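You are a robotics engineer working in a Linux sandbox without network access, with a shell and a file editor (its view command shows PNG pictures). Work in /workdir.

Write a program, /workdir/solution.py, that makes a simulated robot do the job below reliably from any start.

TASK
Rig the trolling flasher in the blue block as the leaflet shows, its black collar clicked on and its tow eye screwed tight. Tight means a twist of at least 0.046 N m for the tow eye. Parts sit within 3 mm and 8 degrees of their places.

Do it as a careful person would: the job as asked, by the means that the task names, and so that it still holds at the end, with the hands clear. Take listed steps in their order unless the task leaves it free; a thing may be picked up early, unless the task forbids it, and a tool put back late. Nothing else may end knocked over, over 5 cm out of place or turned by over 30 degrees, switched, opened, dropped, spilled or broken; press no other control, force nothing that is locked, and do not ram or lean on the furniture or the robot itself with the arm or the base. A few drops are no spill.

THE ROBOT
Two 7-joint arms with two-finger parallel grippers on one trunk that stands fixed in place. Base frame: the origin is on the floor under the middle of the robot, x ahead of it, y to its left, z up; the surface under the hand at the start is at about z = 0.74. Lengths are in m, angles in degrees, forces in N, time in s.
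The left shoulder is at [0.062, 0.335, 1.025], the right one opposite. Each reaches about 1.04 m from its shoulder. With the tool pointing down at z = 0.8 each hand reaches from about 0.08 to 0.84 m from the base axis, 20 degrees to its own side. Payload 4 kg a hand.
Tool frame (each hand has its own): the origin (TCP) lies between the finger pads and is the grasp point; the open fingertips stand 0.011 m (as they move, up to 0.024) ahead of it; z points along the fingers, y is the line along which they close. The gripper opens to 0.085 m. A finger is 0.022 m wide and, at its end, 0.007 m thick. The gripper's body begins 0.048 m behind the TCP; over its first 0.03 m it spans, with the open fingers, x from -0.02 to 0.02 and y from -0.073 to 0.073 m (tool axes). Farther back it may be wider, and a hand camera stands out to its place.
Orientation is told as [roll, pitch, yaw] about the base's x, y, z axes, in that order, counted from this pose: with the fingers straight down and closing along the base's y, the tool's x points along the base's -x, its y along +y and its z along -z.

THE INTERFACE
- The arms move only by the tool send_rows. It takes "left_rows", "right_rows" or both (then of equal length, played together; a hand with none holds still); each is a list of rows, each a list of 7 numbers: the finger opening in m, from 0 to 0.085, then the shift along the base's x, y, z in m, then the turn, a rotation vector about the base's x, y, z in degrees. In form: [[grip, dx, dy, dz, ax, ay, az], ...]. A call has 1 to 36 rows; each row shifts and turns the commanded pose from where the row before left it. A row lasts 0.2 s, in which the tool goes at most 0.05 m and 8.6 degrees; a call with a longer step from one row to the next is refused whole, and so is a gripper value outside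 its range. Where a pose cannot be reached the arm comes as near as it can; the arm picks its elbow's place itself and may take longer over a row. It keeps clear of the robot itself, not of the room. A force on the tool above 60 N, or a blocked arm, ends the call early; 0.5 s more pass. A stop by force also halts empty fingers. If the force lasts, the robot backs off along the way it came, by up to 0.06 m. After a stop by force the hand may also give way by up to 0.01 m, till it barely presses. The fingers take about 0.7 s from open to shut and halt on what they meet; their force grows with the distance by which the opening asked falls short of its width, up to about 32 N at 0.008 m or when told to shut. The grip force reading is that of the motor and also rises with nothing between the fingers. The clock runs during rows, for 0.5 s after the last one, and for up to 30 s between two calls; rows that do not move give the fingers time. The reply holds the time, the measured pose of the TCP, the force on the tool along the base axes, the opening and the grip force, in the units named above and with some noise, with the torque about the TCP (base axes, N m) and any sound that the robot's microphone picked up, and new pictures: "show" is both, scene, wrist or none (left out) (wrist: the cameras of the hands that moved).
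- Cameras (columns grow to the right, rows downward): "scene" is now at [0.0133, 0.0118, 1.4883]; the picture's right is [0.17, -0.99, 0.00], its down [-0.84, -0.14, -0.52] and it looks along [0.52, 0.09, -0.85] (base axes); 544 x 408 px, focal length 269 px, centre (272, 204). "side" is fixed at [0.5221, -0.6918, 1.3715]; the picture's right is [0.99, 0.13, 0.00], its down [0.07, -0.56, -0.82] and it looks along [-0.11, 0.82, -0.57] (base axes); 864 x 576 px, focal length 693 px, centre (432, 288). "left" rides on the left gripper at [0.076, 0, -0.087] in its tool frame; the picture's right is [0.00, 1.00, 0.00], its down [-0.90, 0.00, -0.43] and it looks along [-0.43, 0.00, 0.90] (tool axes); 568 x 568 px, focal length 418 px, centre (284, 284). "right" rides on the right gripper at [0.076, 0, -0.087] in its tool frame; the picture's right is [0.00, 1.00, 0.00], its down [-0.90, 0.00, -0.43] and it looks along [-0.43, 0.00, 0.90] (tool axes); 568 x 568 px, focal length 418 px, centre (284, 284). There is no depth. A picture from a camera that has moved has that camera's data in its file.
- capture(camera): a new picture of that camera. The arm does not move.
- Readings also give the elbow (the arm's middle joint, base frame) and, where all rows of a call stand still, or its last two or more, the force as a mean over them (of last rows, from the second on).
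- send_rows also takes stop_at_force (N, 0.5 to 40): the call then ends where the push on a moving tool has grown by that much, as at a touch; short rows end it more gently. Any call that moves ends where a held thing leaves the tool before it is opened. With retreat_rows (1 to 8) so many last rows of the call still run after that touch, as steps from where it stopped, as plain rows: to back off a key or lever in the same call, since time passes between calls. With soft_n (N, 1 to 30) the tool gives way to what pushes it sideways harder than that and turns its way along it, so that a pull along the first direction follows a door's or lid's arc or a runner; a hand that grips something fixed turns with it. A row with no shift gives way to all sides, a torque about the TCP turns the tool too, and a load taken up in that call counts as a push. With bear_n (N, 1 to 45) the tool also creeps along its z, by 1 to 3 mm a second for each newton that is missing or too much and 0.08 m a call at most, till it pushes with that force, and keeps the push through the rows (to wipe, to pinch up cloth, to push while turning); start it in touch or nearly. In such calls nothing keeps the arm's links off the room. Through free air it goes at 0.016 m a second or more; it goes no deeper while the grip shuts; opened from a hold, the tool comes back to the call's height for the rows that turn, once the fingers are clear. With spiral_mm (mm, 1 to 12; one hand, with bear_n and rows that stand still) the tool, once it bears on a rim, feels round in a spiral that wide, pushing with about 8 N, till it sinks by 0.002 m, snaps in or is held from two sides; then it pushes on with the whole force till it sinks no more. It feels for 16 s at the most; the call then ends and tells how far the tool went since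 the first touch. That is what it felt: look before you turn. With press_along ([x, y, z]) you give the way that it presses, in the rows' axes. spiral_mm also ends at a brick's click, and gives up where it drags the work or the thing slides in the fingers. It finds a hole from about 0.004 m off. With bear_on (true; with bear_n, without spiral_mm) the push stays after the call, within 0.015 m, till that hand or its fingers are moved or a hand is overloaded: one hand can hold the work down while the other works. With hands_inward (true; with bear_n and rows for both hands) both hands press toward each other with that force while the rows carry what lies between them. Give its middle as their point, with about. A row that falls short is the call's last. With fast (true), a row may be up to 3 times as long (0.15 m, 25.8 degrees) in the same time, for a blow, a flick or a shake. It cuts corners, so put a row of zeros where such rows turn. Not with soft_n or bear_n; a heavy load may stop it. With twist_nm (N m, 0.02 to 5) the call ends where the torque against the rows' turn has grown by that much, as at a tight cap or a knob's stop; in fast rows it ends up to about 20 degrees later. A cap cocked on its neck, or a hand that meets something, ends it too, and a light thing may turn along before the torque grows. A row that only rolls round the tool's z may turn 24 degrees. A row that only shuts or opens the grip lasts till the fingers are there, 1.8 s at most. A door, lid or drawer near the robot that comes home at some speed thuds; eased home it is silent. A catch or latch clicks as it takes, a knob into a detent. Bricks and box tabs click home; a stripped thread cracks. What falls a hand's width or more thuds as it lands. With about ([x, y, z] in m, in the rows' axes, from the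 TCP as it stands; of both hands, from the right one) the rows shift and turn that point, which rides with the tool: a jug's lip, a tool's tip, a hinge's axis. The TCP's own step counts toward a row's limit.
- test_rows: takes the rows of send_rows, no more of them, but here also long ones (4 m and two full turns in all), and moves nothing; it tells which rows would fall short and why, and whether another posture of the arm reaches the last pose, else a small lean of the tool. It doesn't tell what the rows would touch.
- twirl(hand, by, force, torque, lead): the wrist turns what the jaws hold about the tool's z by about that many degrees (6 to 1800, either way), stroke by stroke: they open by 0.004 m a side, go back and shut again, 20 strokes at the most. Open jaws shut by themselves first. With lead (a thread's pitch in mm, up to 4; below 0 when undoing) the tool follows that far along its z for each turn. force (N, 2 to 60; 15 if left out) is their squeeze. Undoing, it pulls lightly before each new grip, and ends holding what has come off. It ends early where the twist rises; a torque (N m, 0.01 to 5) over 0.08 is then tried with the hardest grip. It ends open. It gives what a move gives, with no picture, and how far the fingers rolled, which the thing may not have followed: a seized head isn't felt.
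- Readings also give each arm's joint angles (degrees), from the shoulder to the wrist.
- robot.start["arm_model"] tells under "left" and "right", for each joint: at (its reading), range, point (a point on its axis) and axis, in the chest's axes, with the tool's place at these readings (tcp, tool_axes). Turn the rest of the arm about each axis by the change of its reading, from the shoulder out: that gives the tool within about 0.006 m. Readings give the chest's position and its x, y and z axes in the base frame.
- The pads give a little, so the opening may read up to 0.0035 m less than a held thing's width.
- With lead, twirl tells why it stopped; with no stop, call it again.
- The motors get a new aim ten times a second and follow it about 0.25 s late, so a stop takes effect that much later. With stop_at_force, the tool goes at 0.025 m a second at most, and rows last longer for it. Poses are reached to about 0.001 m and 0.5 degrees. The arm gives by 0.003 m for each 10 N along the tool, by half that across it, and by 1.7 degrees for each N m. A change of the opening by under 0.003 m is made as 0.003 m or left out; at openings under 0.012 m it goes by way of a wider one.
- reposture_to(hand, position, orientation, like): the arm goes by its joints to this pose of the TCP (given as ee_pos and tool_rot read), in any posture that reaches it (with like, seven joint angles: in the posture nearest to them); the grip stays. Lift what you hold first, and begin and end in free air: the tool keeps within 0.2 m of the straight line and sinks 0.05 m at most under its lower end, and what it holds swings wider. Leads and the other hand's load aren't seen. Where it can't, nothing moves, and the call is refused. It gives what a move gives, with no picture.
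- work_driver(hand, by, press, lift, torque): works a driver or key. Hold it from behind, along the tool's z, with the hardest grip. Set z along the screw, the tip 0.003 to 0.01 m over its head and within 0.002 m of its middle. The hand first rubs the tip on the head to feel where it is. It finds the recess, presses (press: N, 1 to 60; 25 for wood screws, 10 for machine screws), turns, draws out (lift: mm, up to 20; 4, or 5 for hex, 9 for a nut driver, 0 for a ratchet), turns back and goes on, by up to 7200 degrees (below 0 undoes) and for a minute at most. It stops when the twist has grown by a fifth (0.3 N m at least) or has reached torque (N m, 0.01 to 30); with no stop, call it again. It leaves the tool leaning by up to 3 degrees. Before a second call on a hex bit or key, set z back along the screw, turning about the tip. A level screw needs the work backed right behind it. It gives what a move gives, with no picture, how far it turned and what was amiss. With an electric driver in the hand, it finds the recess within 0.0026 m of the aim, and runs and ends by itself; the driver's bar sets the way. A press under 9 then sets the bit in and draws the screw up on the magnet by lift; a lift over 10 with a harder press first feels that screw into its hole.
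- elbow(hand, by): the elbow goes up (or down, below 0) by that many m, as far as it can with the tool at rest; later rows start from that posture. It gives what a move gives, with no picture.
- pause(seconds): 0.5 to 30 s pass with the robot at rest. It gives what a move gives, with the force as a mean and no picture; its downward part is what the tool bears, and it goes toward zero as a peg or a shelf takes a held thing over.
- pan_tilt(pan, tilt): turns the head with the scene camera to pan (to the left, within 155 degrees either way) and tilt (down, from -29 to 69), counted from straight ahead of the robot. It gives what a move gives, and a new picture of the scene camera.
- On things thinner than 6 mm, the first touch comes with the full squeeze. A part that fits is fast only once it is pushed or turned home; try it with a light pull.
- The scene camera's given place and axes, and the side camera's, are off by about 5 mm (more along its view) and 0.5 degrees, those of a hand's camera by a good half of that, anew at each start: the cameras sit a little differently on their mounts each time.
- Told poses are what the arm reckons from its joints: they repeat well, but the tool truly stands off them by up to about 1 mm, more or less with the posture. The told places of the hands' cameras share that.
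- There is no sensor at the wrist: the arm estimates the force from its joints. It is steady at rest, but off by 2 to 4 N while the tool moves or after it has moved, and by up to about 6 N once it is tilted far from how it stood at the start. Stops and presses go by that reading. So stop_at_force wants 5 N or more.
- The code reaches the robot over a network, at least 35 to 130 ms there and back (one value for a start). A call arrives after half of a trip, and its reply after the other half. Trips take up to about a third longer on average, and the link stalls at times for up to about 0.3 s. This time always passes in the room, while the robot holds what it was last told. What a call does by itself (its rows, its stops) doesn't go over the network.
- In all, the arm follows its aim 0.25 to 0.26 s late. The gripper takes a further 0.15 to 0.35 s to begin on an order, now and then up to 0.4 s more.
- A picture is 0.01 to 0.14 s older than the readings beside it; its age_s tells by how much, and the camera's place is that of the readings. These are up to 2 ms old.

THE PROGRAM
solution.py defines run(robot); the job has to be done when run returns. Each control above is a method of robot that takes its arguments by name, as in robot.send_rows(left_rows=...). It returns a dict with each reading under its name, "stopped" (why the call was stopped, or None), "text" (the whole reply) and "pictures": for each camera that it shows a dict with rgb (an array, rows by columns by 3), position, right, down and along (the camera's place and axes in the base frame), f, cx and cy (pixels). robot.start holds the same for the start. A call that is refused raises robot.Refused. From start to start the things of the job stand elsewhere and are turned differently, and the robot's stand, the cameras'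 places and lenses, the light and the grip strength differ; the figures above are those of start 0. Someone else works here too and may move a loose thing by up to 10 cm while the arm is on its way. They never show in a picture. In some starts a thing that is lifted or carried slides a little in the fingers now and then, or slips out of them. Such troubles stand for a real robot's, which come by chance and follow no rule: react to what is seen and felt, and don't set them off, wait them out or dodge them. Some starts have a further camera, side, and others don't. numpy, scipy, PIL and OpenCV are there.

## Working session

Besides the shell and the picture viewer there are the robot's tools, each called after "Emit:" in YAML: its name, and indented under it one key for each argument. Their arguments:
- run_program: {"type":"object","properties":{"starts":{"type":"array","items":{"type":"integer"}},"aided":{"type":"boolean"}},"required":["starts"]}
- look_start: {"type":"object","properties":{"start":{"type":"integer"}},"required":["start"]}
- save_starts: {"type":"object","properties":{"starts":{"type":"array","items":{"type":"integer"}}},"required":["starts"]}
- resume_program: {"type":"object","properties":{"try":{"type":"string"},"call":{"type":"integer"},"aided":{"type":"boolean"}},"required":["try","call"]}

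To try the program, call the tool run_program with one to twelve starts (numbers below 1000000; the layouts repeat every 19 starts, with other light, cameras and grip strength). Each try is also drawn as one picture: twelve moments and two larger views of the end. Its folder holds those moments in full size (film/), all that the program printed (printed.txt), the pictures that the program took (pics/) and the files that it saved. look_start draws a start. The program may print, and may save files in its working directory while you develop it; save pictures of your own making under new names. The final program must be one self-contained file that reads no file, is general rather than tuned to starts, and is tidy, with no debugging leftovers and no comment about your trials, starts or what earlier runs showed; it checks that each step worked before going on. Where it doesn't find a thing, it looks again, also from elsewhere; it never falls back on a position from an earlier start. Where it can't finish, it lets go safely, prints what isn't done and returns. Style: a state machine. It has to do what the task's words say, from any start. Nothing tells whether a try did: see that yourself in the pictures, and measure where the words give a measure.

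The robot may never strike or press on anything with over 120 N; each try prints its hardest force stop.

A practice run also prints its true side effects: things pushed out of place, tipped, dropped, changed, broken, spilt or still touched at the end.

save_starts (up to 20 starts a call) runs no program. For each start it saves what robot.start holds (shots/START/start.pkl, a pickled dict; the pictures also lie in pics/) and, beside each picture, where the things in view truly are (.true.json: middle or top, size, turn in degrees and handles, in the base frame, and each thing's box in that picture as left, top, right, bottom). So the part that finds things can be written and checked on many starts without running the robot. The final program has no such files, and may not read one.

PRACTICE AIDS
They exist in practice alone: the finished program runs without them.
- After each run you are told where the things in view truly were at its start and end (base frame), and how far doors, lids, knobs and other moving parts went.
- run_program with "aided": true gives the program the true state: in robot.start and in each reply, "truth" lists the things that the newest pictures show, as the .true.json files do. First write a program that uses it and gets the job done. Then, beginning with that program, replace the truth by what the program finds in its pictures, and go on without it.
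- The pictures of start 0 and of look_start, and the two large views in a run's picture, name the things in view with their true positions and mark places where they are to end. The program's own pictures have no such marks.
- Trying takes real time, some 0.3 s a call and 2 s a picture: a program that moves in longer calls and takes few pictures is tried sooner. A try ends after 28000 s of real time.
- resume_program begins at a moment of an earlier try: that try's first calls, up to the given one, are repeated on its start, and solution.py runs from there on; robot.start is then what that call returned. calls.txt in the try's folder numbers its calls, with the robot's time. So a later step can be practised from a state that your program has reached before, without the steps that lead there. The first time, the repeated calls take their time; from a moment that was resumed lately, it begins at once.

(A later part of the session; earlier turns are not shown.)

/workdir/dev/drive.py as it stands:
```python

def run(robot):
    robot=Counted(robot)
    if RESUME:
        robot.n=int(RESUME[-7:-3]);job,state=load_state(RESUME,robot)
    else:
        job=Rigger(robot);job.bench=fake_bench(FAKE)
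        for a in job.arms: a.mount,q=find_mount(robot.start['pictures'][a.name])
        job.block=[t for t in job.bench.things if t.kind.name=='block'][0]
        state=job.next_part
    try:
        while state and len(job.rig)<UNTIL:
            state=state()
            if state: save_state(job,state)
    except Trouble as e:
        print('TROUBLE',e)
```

```bash
cd /workdir; wc -l src/*.py dev/*.py; cat mk.sh; ls runs | tail -5; nproc; free -g
```

```text
  116 src/a_geom.py
  295 src/b_arm.py
  301 src/c_shapes.py
  137 src/d_world.py
  120 src/e_motion.py
  379 src/g_job.py
   69 dev/dbg.py
   16 dev/drive.py
   14 dev/e1.py
   22 dev/e2.py
   18 dev/e3.py
   29 dev/e4.py
   25 dev/e5.py
   47 dev/e6.py
   28 dev/env.py
   25 dev/fake.py
   33 dev/kin.py
   38 dev/lib0.py
   18 dev/mont.py
   19 dev/show.py
   15 dev/tri.py
   31 dev/v0.py
 1795 total
#!/bin/bash
# usage: mk.sh [UNTIL] [RESUME file] [FAKE]
cd /workdir
(cat src/*.py dev/dbg.py dev/fake.py; echo "UNTIL=${1:-99};RESUME='${2:+/workdir/$2}';FAKE=${3:-0}"; cat ${DRIVE:-dev/drive.py}) > solution.py
python3 -c "exec(open('/workdir/solution.py').read())"
007_start0
008_start0
009_start0
010_start0
011_start0
2
               total        used        free      shared  buff/cache   available
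Mem:               3           0           3           0           0           3
Swap:              0           0           0
```

```bash
cd /workdir; cat src/a_geom.py src/b_arm.py
```

```text
"""Rigs the trolling flasher in the blue block, in the order of its leaflet."""
import copy

import cv2
import numpy as np
from scipy.spatial.transform import Rotation

MM = 0.001
UP = np.array([0.0, 0.0, 1.0])
FINGERS_DOWN = np.diag([-1.0, 1.0, -1.0])
QUARTER = np.array([[0.0, 1.0], [-1.0, 0.0]])


class Trouble(Exception):
    """A step did not work out."""


# ---------------------------------------------------------------- geometry

def unit(v):
    v = np.asarray(v, float)
    return v / np.maximum(np.linalg.norm(v, axis=-1, keepdims=True), 1e-12)


def norm(v):
    return np.linalg.norm(v, axis=-1)


def turn(rotvec):
    """Rotation matrix of a rotation vector in radians."""
    x, y, z = rotvec
    angle = np.sqrt(x * x + y * y + z * z) + 1e-15
    k = np.array([[0, -z, y], [z, 0, -x], [-y, x, 0]]) / angle
    return np.eye(3) + np.sin(angle) * k + (1 - np.cos(angle)) * k @ k


def rotvec(R):
    return Rotation.from_matrix(R).as_rotvec()


def spin(degrees):
    return turn(UP * np.radians(degrees))


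def heading(degrees):
    return spin(degrees)[:, 0]


def azimuth(v):
    return np.degrees(np.arctan2(v[1], v[0]))


def wrap(degrees, period=360.0):
    return (degrees + period / 2) % period - period / 2


def lean(axis):
    """Angle between an axis and the vertical, in degrees."""
    return np.degrees(np.arccos(np.clip(axis[2], -1, 1)))


def swing(a, b):
    """Shortest rotation that takes direction a to direction b."""
    a, b = unit(a), unit(b)
    normal = np.cross(a, b)
    if norm(normal) < 1e-9:
        normal = np.cross(a, [0.6, 0.8, 0.0] if abs(a[2]) > 0.5 else UP) * 1e-9
    return turn(unit(normal) * np.arctan2(norm(normal), a @ b))


def hand(az, tilt):
    """Tool axes with the camera side toward az; tilt swings the fingers that way, camera on top."""
    return spin(az) @ turn([0, -np.radians(tilt), 0]) @ np.diag([1.0, -1.0, -1.0])


def hand_angles(R):
    az = azimuth(R[:, 1]) + 90
    return wrap(az), np.degrees(np.arctan2(R[:, 2] @ heading(az), -R[2, 2]))


def at_height(p, z):
    return np.array([p[0], p[1], z])


class Pose:
    """Place and axes of a frame."""

    def __init__(self, p=(0, 0, 0), R=None):
        self.p = np.array(p, float)
        self.R = np.eye(3) if R is None else np.array(R, float)

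    def __call__(self, points):
        return np.asarray(points) @ self.R.T + self.p

    def __matmul__(self, other):
        return Pose(self(other.p), self.R @ other.R)

    def local(self, points):
        return (np.asarray(points) - self.p) @ self.R

    def inverse(self):
        return Pose(-self.p @ self.R, self.R.T)

    def shifted(self, by):
        return Pose(self.p + by, self.R)

    def nudged(self, x):
        return Pose(self.p + x[:3], turn(x[3:]) @ self.R)

    @property
    def axis(self):
        return self.R[:, 2]

    @property
    def yaw(self):
        return azimuth(self.R[:, 0])


# ---------------------------------------------------------------- pictures

def sample(img, uv):
    shape = uv.shape[:-1]
    flat = uv.reshape(shape[0], -1, 2).astype(np.float32)
    got = cv2.remap(img, flat[..., 0], flat[..., 1], cv2.INTER_LINEAR, borderMode=cv2.BORDER_REPLICATE)
    return got.reshape(*shape, -1)


def segment(a, b, count):
    """Points along a straight edge, and its direction at each."""
    a, b = np.array(a, float), np.array(b, float)
    return a + (np.arange(count)[:, None] + 0.5) / count * (b - a), np.tile(unit(b - a), (count, 1))


def stack(pieces):
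    return tuple(np.concatenate(column) for column in zip(*pieces))


def refine(residuals, x, sigma, rounds=2, prior=None):
    """Gauss-Newton steps on residuals(x), with a prior of spread sigma."""
    x, sigma = np.array(x, float), np.asarray(sigma, float)
    prior = np.zeros(len(x)) if prior is None else prior
    for _ in range(rounds):
        r = residuals(x)
        J = np.array([(residuals(x + step) - r) * 100 for step in np.diag(sigma) / 100]).T
        x -= sigma * np.linalg.solve(J.T @ J + np.eye(len(x)), J.T @ r + (x - prior) / sigma)
    return x


class View:
    """A picture with the pose of its camera (axes: right, down, along)."""

    def __init__(self, picture, camera, tool=None, opening=0.085):
        self.rgb = np.asarray(picture["rgb"])[..., :3]
        self.camera, self.tool, self.opening = camera, tool, opening
        self.f = picture["f"]
        self.centre = np.array([picture["cx"], picture["cy"]]) - 0.5
        self.size = np.array(self.rgb.shape[1::-1])
        self.img = cv2.GaussianBlur((self.rgb.astype(np.float32) / 255) ** 0.6, (0, 0), 0.7)
        self.covered = finger_mask(self) if tool else np.zeros(self.rgb.shape[:2], np.uint8)

    def in_hand(self):
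        """The same picture, with its camera given in the tool frame."""
        view = copy.copy(self)
        view.camera, view.tool = self.tool.inverse() @ self.camera, Pose()
        return view

    def project(self, points):
        q = self.camera.local(points)
        return q[..., :2] / np.maximum(q[..., 2:], 1e-3) * self.f + self.centre

    def contains(self, uv, margin=3):
        return np.all((uv >= margin) & (uv < self.size - margin), axis=-1)

    def rays(self, uv):
        xy = (np.asarray(uv, float) - self.centre) / self.f
        return np.concatenate([xy, np.ones_like(xy[..., :1])], -1) @ self.camera.R.T

    def hit(self, uv, z):
        """Where pixels lie in the level plane at height z."""
        d = self.rays(uv)
        return self.camera.p + d * (z - self.camera.p[2]) / d[..., 2:]

    def outline(self, points, tangents):
        """Pixels of edge points, and the edges' normals there."""
        uv = self.project(points)
        return uv, unit(self.project(points + 1e-4 * tangents) - uv) @ QUARTER

    def contrast(self, uv, normals, reach, sign=None):
        """Edge strength along the normals, in steps of half a pixel."""
        steps = np.arange(-reach - 1, reach + 1.01, 0.5)
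        line = uv[:, None] + steps[None, :, None] * normals[:, None]
        side = 1.5 * (normals @ QUARTER)[:, None]
        profile = (sample(self.img, line - side) + sample(self.img, line) + sample(self.img, line + side)) / 3
        slope = profile[:, 2:] - profile[:, :-2]
        strength = norm(slope)
        if sign is not None:
            signed = np.maximum(0, slope.sum(2) * sign[:, None] / np.sqrt(3))
            strength = np.where(sign[:, None] == 0, strength, signed)
        return steps[1:-1], strength

    def nearest_edges(self, uv, normals, reach, sign=None):
        """Offset and strength of the best edge near each pixel."""
        steps, g = self.contrast(uv, normals, reach, sign)
        peak = (g[:, 1:-1] >= g[:, :-2]) & (g[:, 1:-1] > g[:, 2:])
        merit = peak * np.sqrt(g[:, 1:-1]) * np.exp(-0.5 * (steps[1:-1] / reach) ** 2)
        k, i = merit.argmax(1) + 1, np.arange(len(uv))
        a, b, c = g[i, k - 1], g[i, k], g[i, k + 1]
        offset = steps[k] + 0.5 * np.clip(0.5 * (a - c) / np.minimum(a - 2 * b + c, -1e-6), -0.5, 0.5)
        return offset, b * (merit.max(1) > 0)


# ---------------------------------------------------------------- the hand

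CAMERA_MOUNT = Pose([0.0762, 0, -0.0867], np.array([[0, 1, 0], [-0.9023, 0, -0.4311], [-0.4311, 0, 0.9023]]).T)
PAD_HALF, PAD_LENGTH, OPEN = 11 * MM, 37.5 * MM, 0.085


def fingertip(opening):
    """How far the fingertips stand ahead of the TCP."""
    return np.sqrt(57.15 ** 2 - (opening / MM / 2 - 5.3) ** 2) * MM - 32.9 * MM


def pad_edges():
    """Edges of the open pads in the tool frame, with the way to their brighter side."""
    face, tip = 42.6, 10.4
    lines = [((11, face + 1.35, -25), (11, face + 1.35, 5), 14, (0, 1, 0)),
             ((11, face + 6.45, -25), (11, face + 6.45, -8), 8, (0, -1, 0)),
             ((11, face + 2, -27.1), (11, face + 5.5, -27.1), 6, (0, 0, 1)),
             ((-11, face, -25), (-11, face, 5), 14, (0, -1, 0)),
             ((-6, face, tip), (5, face, tip), 8, (0, -1, 0)),
             ((10, face + 1.5, 8.1), (10, face + 5, 8.1), 5, (0, 0, 0))]
    pieces = []
    for mirror in ([1, 1, 1], [1, -1, 1]):
        for a, b, count, bright in lines:
            points, tangents = segment(a, b, count)
            pieces.append((points * mirror * MM, tangents * mirror, np.tile(bright, (count, 1)) * mirror))
    return stack(pieces)


def find_mount(picture):
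    """The camera's pose on the hand, from where it sees the open pads; and the share of edges that fit."""
    points, tangents, bright = pad_edges()
    sigma = np.repeat([2.5 * MM, 0.004], 3)
    view = View(picture, CAMERA_MOUNT)

    def pixels(x):
        view.camera = CAMERA_MOUNT.nudged(x)
        return view.project(points)

    target, normals = view.outline(points, tangents)
    sign = np.sign(np.round(((view.project(points + 1e-4 * bright) - target) * normals).sum(1), 6))
    gray = cv2.GaussianBlur(view.img.mean(2), (0, 0), 1.5)
    slope = np.dstack([cv2.Sobel(gray, -1, 1, 0), cv2.Sobel(gray, -1, 0, 1)]) / 8
    shifts = np.mgrid[-42:43:1.5, -42:43:1.5].reshape(2, -1).T
    for side in np.split(np.arange(len(points)), 2):
        g = (sample(slope, target[side, None] + shifts) * normals[side, None]).sum(2) * sign[side, None]
        target[side] += shifts[np.clip(g, -0.02, 0.02).mean(0).argmax()]
    x = refine(lambda x: (pixels(x) - target).ravel() / 10, np.zeros(6), sigma)
    for reach in (6, 4, 3, 2, 2):
        uv = pixels(x)
        offset, strength = view.nearest_edges(uv, normals, reach, sign)
        target = uv + normals * offset[:, None]
        for _ in range(3):
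            miss = ((pixels(x) - target) * normals).sum(1)
            weight = np.clip(strength / 0.02, 0, 1) / np.sqrt(1 + (4 * miss / reach) ** 2) / 0.4
            x = refine(lambda x: ((pixels(x) - target) * normals).sum(1) * weight, x, sigma, 1)
    return CAMERA_MOUNT.nudged(x), np.mean((abs(miss) < 0.7) & (strength > 0.01))


class Chain:
    """Kinematics of one arm, to tell in advance what it can reach and where its elbow will go."""

    def __init__(self, start, name):
        model = start["arm_model"][name]
        chest = Pose(start["chest position"], np.array(start["chest axes"]).T)
        self.zero, self.limits = np.array(model["at"]), np.array(model["range"])
        self.points, self.axes = chest(model["point"]), unit(np.array(model["axis"]) @ chest.R.T)
        self.tool = chest @ Pose(model["tcp"], Rotation.from_matrix(np.array(model["tool_axes"]).T).as_matrix())
        self.shoulder = self.points[1]

    def forward(self, q):
        """The tool's pose, and a point and the axis of each joint."""
        R, t = np.eye(3), np.zeros(3)
        points, axes = np.zeros((7, 3)), np.zeros((7, 3))
        for i, angle in enumerate(np.radians(q - self.zero)):
            points[i], axes[i] = R @ self.points[i] + t, R @ self.axes[i]
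            R = R @ turn(self.axes[i] * angle)
            t = points[i] - R @ self.points[i]
        return Pose(t, R) @ self.tool, points, axes

    def wrist(self, pose):
        """The wrist's place for a tool pose, from the shoulder."""
        return pose.p - 0.31 * pose.axis - self.shoulder

    def solve(self, q, pose, rounds, free=1.0):
        """The joint angles nearest to q that give a pose, or None."""
        for _ in range(rounds):
            tool, points, axes = self.forward(q)
            error = np.r_[pose.p - tool.p, 0.3 * rotvec(pose.R @ tool.R.T)]
            if norm(error) < 4e-4:
                return q
            J = np.vstack([np.cross(axes, tool.p - points).T, 0.3 * axes.T]) * free
            dq = np.degrees(J.T @ np.linalg.solve(J @ J.T + 2e-5 * np.eye(6), error))
            q = q + dq * min(1, 30 / abs(dq).max())
        return None

    def within(self, q):
        return np.all((q > self.limits[:, 0] + 4) & (q < self.limits[:, 1] - 3))

    def postures(self, pose):
        """Joint angles for a pose, those with the elbow highest first."""
        wrist = self.wrist(pose)
        for swivel in (0, 20, -20, 45, -45) if 0.265 < norm(wrist) < 0.728 else ():
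            seed = np.array([azimuth(wrist) * self.axes[0, 2] + 0.7 * swivel, 35, swivel, 100, 0, 30, 0])
            q = self.solve(seed, pose, 25, np.arange(7) != 2)
            if q is not None:
                flipped = self.solve(q * [1, 1, 1, 1, 1, -1, 1] + [0, 0, 0, 0, 180, 0, 180], pose, 6)
                found = [wrap(each) for each in (q, flipped) if each is not None]
                yield from sorted(filter(self.within, found), key=lambda each: abs(each[[4, 6]]).max())

    def follow(self, q, poses):
        """The joint angles along a path of small steps; None if it meets a stop or whips the arm round."""
        track = []
        for pose in poses:
            last, q = q, self.solve(q, pose, 6)
            if q is None or not self.within(q) or (track and abs(q - last).max() > 13):
                return None
            track.append(q)
        return track


class Arm:
    """One arm with its gripper and camera. Rows are steps of the commanded pose, which is kept as aim."""

    def __init__(self, robot, name):
        self.robot, self.name = robot, name
        self.chain = Chain(robot.start, name)
        self.mount = CAMERA_MOUNT
        self.read(robot.start)
        self.aim, self.grip = self.pose, min(OPEN, self.opening)
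        self.heard, self.parked = "", False
        self.load, self.held = None, None

    def read(self, reply):
        self.reply = reply
        angles = Rotation.from_euler("xyz", reply[self.name + "_tool_rot"], degrees=True)
        self.pose = Pose(reply[self.name + "_ee_pos"], angles.as_matrix() @ FINGERS_DOWN)
        self.opening = reply[self.name + "_opening"]
        self.force = np.array(reply[self.name + "_force"])
        self.joints = np.array(reply[self.name + "_joint angles"])

    def rows(self, poses, step=0.045, turn_step=8.0):
        rows, last = [], self.aim
        for pose in poses:
            change = np.r_[pose.p - last.p, np.degrees(rotvec(pose.R @ last.R.T))]
            count = int(np.ceil(max(norm(change[:3]) / step, norm(change[3:]) / turn_step, 1e-9)))
            rows += [[self.grip, *map(float, change / count)]] * count
            last = pose
        return rows

    def move(self, *poses, step=0.045, turn_step=8.0, rest=0, show=None, **options):
        """Moves through poses and tells whether it got to the last."""
        rows = self.rows(poses, step, turn_step) + [[self.grip, 0, 0, 0, 0, 0, 0]] * rest
        for first in range(0, len(rows), 36):
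            batch = rows[first:first + 36]
            if show and first + 36 >= len(rows):
                options["show"] = show
            self.read(self.robot.send_rows(**{self.name + "_rows": batch}, **options))
            self.heard += self.reply["text"]
            for row in batch:
                self.aim = self.aim.nudged(np.r_[row[1:4], np.radians(row[4:])])
            astray = norm(self.pose.p - self.aim.p) > 6 * MM or norm(rotvec(self.pose.R @ self.aim.R.T)) > 0.04
            if self.reply["stopped"] or astray:
                self.aim = self.pose
                return False
        return True

    def settle(self, pose, point=(0, 0, 0), rise=9 * MM):
        """Comes down to a pose again and again, aiming off till a point of the tool stands where it should."""
        offset = np.zeros(3)
        for _ in range(4):
            aim = pose.shifted(offset)
            self.move(aim.shifted([2 * MM, 2 * MM, rise]), *[aim.shifted(UP * rise * k / 6) for k in (3, 2, 1, 0)], rest=1)
            miss = pose(point) - self.pose(point)
            if norm(miss[:2]) < 0.35 * MM:
                break
            offset += 0.8 * np.clip(miss, -2 * MM, 2 * MM)

    def slide(self, by, step=0.045, **options):
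        return self.move(self.aim.shifted(by), step=step, **options)

    def set_grip(self, opening, rest=2):
        self.grip = float(np.clip(opening, 0, OPEN))
        self.move(rest=rest)

    def reposture(self, pose, joints):
        angles = Rotation.from_matrix(pose.R @ FINGERS_DOWN).as_euler("xyz", degrees=True)
        try:
            self.read(self.robot.reposture_to(hand=self.name, position=pose.p.tolist(), orientation=angles.tolist(),
                                              like=joints.tolist()))
        except self.robot.Refused:
            return False
        self.aim = pose if norm(pose.p - self.pose.p) < 4 * MM else self.pose
        return True

    def look(self, *poses, **options):
        """A picture of the hand's camera, taken at rest after the given move."""
        self.move(*poses, rest=2, show="wrist", **options)
        pictures = self.reply["pictures"]
        picture = pictures.get(self.name) or self.robot.capture(camera=self.name)["pictures"][self.name]
        return View(picture, self.pose @ self.mount, self.pose, self.opening)
```

```bash
cd /workdir; cat src/c_shapes.py
```

```text
# ---------------------------------------------------------------- shapes (sizes in mm)

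def circle(count):
    angles = (np.arange(count) + 0.5) * 2 * np.pi / count
    return np.c_[np.cos(angles), np.sin(angles), np.zeros(count)]


def ring_edge(radius, z):
    out = circle(int(np.clip(radius / MM * 3, 16, 48)))
    return out * radius + UP * z, np.cross(UP, out), out


class Round:
    """A turned, convex piece: (radius, height) from its foot up, round a bore with chamfered mouths."""

    def __init__(self, outline, bore=0.0, mouths=(0.7, 0.7), place=None):
        self.r, self.z = np.array(outline, float).T * MM
        self.bore, self.mouths, self.place = bore * MM, np.array(mouths) * MM, place or Pose()
        r, z = np.r_[0, self.r, 0], np.r_[self.z[0], self.z, self.z[-1]]
        self.normals = unit(np.c_[np.diff(z), -np.diff(r)])
        self.anchors = np.c_[r[:-1], z[:-1]]
        self.corners = np.concatenate([circle(20) * r + UP * z for r, z in zip(self.r, self.z)])

    def edges(self, eye):
        pieces = []
        for k, (r, z) in enumerate(zip(self.r, self.z)):
            points, tangents, out = ring_edge(r, z)
            below, above = (n[0] * (out @ eye - r) + n[1] * (eye[2] - z) > 0 for n in self.normals[k:k + 2])
            keep = below | above if self.normals[k] @ self.normals[k + 1] < 0.5 else below != above
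            pieces.append((points[keep], tangents[keep]))
        for k, (nr, nz) in enumerate(self.normals[1:-1]):
            cosine = (self.r[k] - nz * (eye[2] - self.z[k]) / max(nr, 1e-6)) / max(np.hypot(*eye[:2]), 1e-6)
            for angle in np.arctan2(eye[1], eye[0]) + np.array([1, -1]) * np.arccos(cosine) if abs(cosine) < 1 else ():
                out = np.array([np.cos(angle), np.sin(angle), 0])
                a, b = (out * self.r[j] + UP * self.z[j] for j in (k, k + 1))
                pieces.append(segment(a, b, int(np.clip(norm(b - a) / (1.5 * MM), 1, 40))))
        if self.bore:
            pieces += [ring_edge(self.bore, z)[:2] for z in (self.z[0] + self.mouths[0], self.z[-1] - self.mouths[1])]
        return stack(pieces)

    def holds(self, points):
        r, z = np.hypot(points[..., 0], points[..., 1]), points[..., 2]
        mouth = np.maximum(0, np.maximum(self.z[0] + self.mouths[0] - z, z - self.z[-1] + self.mouths[1]))
        inner = self.bore + mouth + 0.1 * MM if self.bore else -1
        return (z > self.z[0]) & (z < self.z[-1]) & (r > inner) & (r < np.interp(z, self.z, self.r) - 0.15 * MM)

    def draw(self, mask, pixels):
        patch = fill(np.zeros_like(mask), cv2.convexHull(pixels(self.corners)))
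        if self.bore > 3 * MM:
            ends = [fill(np.zeros_like(mask), pixels(circle(20) * self.bore + UP * z)) for z in self.z[[0, -1]]]
            patch &= ~(ends[0] & ends[1])
        mask |= patch

    def cloud(self):
        points = []
        for z in np.linspace(self.z[0], self.z[-1], int((self.z[-1] - self.z[0]) / (5 * MM)) + 2):
            outer = np.interp(z, self.z, self.r)
            for r in np.arange(outer, 0, -8 * MM):
                points.append(circle(int(r / MM * 1.3) + 3) * r + UP * z)
        return np.concatenate(points)


class Rod(Round):
    """A stretch of the shaft; only its two sides count as edges."""

    def __init__(self, low, high):
        super().__init__([(1.95, low), (1.95, high)])

    def edges(self, eye):
        side, count = unit(np.cross(UP, eye)) * self.r[0], int(np.clip((self.z[1] - self.z[0]) / (2 * MM), 8, 50))
        return stack([segment(way + UP * self.z[0], way + UP * self.z[1], count) for way in (side, -side)])


class Box:
    def __init__(self, low, high, place=None):
        self.low, self.high, self.place = np.array(low) * MM, np.array(high) * MM, place or Pose()
        self.corners = np.array([np.where([i & 1, i & 2, i & 4], self.high, self.low) for i in range(8)])

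    def edges(self, eye):
        pairs = [(self.corners[i], self.corners[i | bit]) for bit in (1, 2, 4) for i in range(8) if not i & bit]
        return stack([segment(a, b, int(np.clip(norm(b - a) / (2.5 * MM), 2, 16))) for a, b in pairs])

    def holds(self, points):
        return np.all((points > self.low + 0.1 * MM) & (points < self.high - 0.1 * MM), axis=-1)

    def draw(self, mask, pixels):
        fill(mask, cv2.convexHull(pixels(self.corners)))

    def cloud(self):
        axes = [np.linspace(a, b, int((b - a) / (6 * MM)) + 2) for a, b in zip(self.low, self.high)]
        grid = np.stack(np.meshgrid(*axes), -1).reshape(-1, 3)
        return grid[~self.holds(grid)]


class Sheet:
    """A thin flat piece, given by its rim."""

    def __init__(self, rim, place=None):
        self.corners, self.place = np.c_[rim, np.zeros(len(rim))] * MM, place or Pose()

    def edges(self, eye):
        pairs = zip(self.corners, np.roll(self.corners, -1, 0))
        return stack([segment(a, b, max(1, round(norm(b - a) / (3 * MM)))) for a, b in pairs])

    def holds(self, points):
        return np.zeros(points.shape[:-1], bool)

    def draw(self, mask, pixels):
        fill(mask, pixels(self.corners))

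    def cloud(self):
        rim = self.edges(None)[0][::2]
        return np.concatenate([rim, (rim + rim.mean(0)) / 2])


def fill(mask, polygon):
    return cv2.fillPoly(mask, [np.round(np.reshape(polygon, (-1, 2)) * 16).astype(np.int32)], 1, shift=4)


class Shape:
    """A thing made of pieces; its z is its axis, counted from its foot."""

    SIGHT_STEPS = np.array([0.5, 1, 1.7, 2.6, 3.8, 5.5, 8, 11, 15, 19, 24, 30, 38, 48]) * MM

    def __init__(self, *pieces):
        self.pieces = pieces
        self.corners = np.concatenate([piece.place(piece.corners) for piece in pieces])
        self.cloud = np.concatenate([piece.place(piece.cloud()) for piece in pieces])
        self.height = self.corners[:, 2].max()
        self.middle = UP * self.height / 2
        self.radius = norm(self.corners - self.middle).max()

    def edges(self, eye):
        """Edge points that can be seen from eye, and their directions."""
        found = []
        for piece in self.pieces:
            points, tangents = piece.edges(piece.place.local(eye))
            found.append((piece.place(points), tangents @ piece.place.R.T))
        points, tangents = stack(found)
        sight = unit(eye - points)
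        line = points[:, None] + self.SIGHT_STEPS[:, None] * sight[:, None]
        hidden = np.any([piece.holds(piece.place.local(line)).any(1) for piece in self.pieces], axis=0)
        keep = ~hidden & (abs((sight * tangents).sum(1)) < 0.995)
        return points[keep], tangents[keep]

    def draw(self, view, pose, mask=None, corner=(0, 0)):
        mask = np.zeros(view.size[::-1], np.uint8) if mask is None else mask
        for piece in self.pieces:
            frame = pose @ piece.place
            piece.draw(mask, lambda points: (view.project(frame(points)) - corner).astype(np.float32))
        return mask

    def raised(self, height):
        """Its pieces, moved up along its axis."""
        pieces = [copy.copy(piece) for piece in self.pieces]
        for piece in pieces:
            piece.place = piece.place.shifted(UP * height)
        return pieces

    def resting(self, R, xy, floor):
        """The pose with these axes whose middle is over xy and that touches the floor."""
        return Pose(at_height(xy - R @ self.middle, floor - (self.corners @ R[2]).min()), R)


def star_rim():
    arc = np.radians(np.linspace(-40.9, 40.9, 15))
    side = np.c_[91.3 - 61 * np.cos(arc), 61 * np.sin(arc)]
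    return np.concatenate([side @ spin(angle)[:2, :2].T for angle in (0, 90, 180, 270)])


def leaf_rim():
    z = np.linspace(0, 80, 17)
    half = np.sqrt(59.4 ** 2 - (z - 40) ** 2) - 43.9
    return np.r_[np.c_[half, z], np.c_[-half, z][-2:0:-1]]


ON_EDGE = turn([np.pi / 2, 0, 0])
BORE = 2.35
BEAD = Shape(Round([(4.4, 0), (5.9, 1.5), (6.5, 3.8), (6.5, 6.2), (5.9, 8.5), (4.4, 10)], BORE))
KEEL = Shape(Round([(7, 0), (9, 2.2), (9, 13.8), (7, 16)], BORE))
BUSH = Shape(Round([(12.5, 0), (13, 0.5), (13, 7.2), (12.2, 8)], BORE, (0.7, 0)),
             Round([(7.2, 8), (7.2, 17), (6.3, 18)], BORE, (0, 0.7)))
COLLAR = Shape(Round([(12.4, 0), (13, 0.6), (13, 6.9), (12.4, 7.5)], 7.5, (0.5, 0.5)))
CARRIER = Shape(Round([(7.5, 0), (7.5, 33.3), (6.8, 34)], BORE),
                *[Box((7, -3.35, 0), (35.5, 3.35, 21), Pose(R=spin(angle))) for angle in (0, 90, 180, 270)])
TUBE = Shape(Round([(5, 0), (5.5, 0.5), (5.5, 50.3), (5, 50.8)], BORE))
HOOD = Shape(Round([(31, 0), (31, 8.3), (30.3, 9)], BORE, (0.7, 0)), Round([(7.8, 9), (7.8, 18.3), (7.1, 19)], BORE, (0, 0.7)))
CONE = Shape(Round([(9.5, 0), (10, 0.5), (10, 6), (5.5, 15)], BORE))
EYE = Shape(Round([(6, 0), (6.4, 2.5), (6.4, 9.5), (3.5, 11.8)]),
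            Round([(5.7, -1), (6.4, -0.4), (6.4, 0.4), (5.7, 1)], 4.4, (0, 0), Pose([0, 0, 17 * MM], ON_EDGE)))
STAR = Shape(Sheet(star_rim(), Pose(UP * 0.6 * MM)), Sheet(circle(32)[:, :2] * 22.3, Pose(UP * 1.2 * MM)))
LEAF = Shape(Sheet(leaf_rim(), Pose(R=ON_EDGE)))
SHAFT = Shape(Box((-5.7, -2, 0), (5.7, 2, 22)), Round([(5, 22), (5, 25)]), Rod(25, 223))
BLOCK = Shape(Box((-50, -35, 0), (50, 35, 22)))
SLOT = Shape(Sheet([(-6.1, -2.8), (6.1, -2.8), (6.1, 2.8), (-6.1, 2.8)]))


def hand_boxes(opening):
    """The hand as boxes in the tool frame: pads, fingers, links, body, camera and wrist."""
    face, tip = opening / 2 / MM, fingertip(opening) / MM
    sided = [((-11, face, tip - 37.5), (11, face + 6.5, tip)),
             ((-8, face + 6, tip - 22), (8, face + 13, tip - 2)),
             ((-14, face + 1, tip - 50), (14, face + 20, tip - 22)),
             ((-20, min(face, 8), -62), (20, face / 2 + 46, tip - 47))]
    boxes = sided + [((a[0], -b[1], a[2]), (b[0], -a[1], b[2])) for a, b in sided]
    boxes += [((-20, -73, -105), (20, 73, -52)), ((-38, -42, -150), (38, 42, -100)), ((-56, -20, -123), (-34, 20, -84)),
              ((60, -18, -118), (99, 18, -83)), ((30, -48, -172), (84, 48, -135)), ((-46, -46, -260), (46, 46, -150)),
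              ((-75, -75, -385), (75, 75, -260))]
    return np.array(boxes) * MM


def finger_mask(view):
    """The pixels of a hand's picture that its own fingers cover."""
    mask = np.zeros(view.size[::-1], np.uint8)
    for low, high in hand_boxes(view.opening)[:9]:
        fill(mask, cv2.convexHull(view.project(view.tool(Box(low / MM, high / MM).corners)).astype(np.float32)))
    return cv2.dilate(mask, np.ones((5, 5), np.uint8))


# ---------------------------------------------------------------- fitting shapes to pictures

def seen_edges(shape, pose, view):
    points, tangents = shape.edges(pose.local(view.camera.p))
    uv, normals = view.outline(pose(points), tangents @ pose.R.T)
    keep = view.contains(uv, 6)
    pixel = np.round(uv[keep]).astype(int)
    keep[keep] = view.covered[pixel[:, 1], pixel[:, 0]] == 0
    return points[keep], uv[keep], normals[keep]


def fit(shape, pose, views, shift, tilt, reaches=(6, 4, 3, 2, 2), prior=None, pivot=None):
    """Fits a shape's edges to pictures; shift (m) and tilt (degrees) say how far it may be off the prior.

    Gives the pose and the share of its edges that were found.
    """
    prior = prior or pose
    pivot = shape.middle if pivot is None else pivot
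    sigma = np.r_[np.broadcast_to(shift, 3), np.radians(np.broadcast_to(tilt, 3))]
    base = Pose(prior(pivot), prior.R)
    x = np.r_[pose(pivot) - base.p, rotvec(pose.R @ prior.R.T)]
    share = 0.0

    def placed(x):
        return base.nudged(x) @ Pose(-pivot)

    for reach in reaches:
        marks = []
        for view in views:
            points, uv, normals = seen_edges(shape, placed(x), view)
            if len(points) > 3:
                offset, strength = view.nearest_edges(uv, normals, reach)
                marks.append((view, points, uv + normals * offset[:, None], normals, strength))
        if not marks:
            return pose, 0.0

        def misses(x):
            now = placed(x)
            return np.concatenate([((view.project(now(points)) - target) * normals).sum(1)
                                   for view, points, target, normals, _ in marks])

        strength = np.concatenate([mark[4] for mark in marks])
        for _ in range(2):
            weight = np.clip(strength / 0.04, 0, 1) / np.sqrt(1 + (3 * misses(x) / reach) ** 2) / 1.2
            x = refine(lambda x: misses(x) * weight, x, sigma, 1)
        share = np.mean(np.clip(strength / 0.025, 0, 1) * np.exp(-0.5 * (misses(x) / 0.9) ** 2))
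    return placed(x), share


def best_move(shape, pose, views, moves, pivot=None):
    """Tries a grid spanned by two small moves (shift and turn), and gives the pose with the most contrast at its edges."""
    pivot = shape.middle if pivot is None else pivot

    def moved(u):
        return Pose(pose(pivot), pose.R).nudged(np.asarray(u) @ moves) @ Pose(-pivot)

    seen = []
    for view in views:
        points, uv, normals = seen_edges(shape, pose, view)
        if len(points) > 5:
            flow = np.stack([view.project(moved(u)(points)) - view.project(moved(-u)(points)) for u in np.eye(2)], 1) / 2
            seen.append((view, uv, normals, flow))
    if not seen:
        return pose
    count = int(np.clip(max(norm(flow).max() for *_, flow in seen), 3, 45))
    grid = np.mgrid[-count:count + 1, -count:count + 1].reshape(2, -1).T / count
    grid = grid[norm(grid) <= 1]
    merit = 0
    for view, uv, normals, flow in seen:
        spots = uv[:, None] + grid @ flow
        g = norm(sample(view.img, spots + normals[:, None]) - sample(view.img, spots - normals[:, None]))
        merit = merit + np.sqrt(np.minimum(g, 0.15)).mean(0)
    return moved(grid[(merit * (1 - 0.08 * norm(grid) ** 2)).argmax()])


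def shifts(*ways):
    return np.c_[ways, np.zeros((len(ways), 3))]


LEVEL = np.eye(3)[:2]
```

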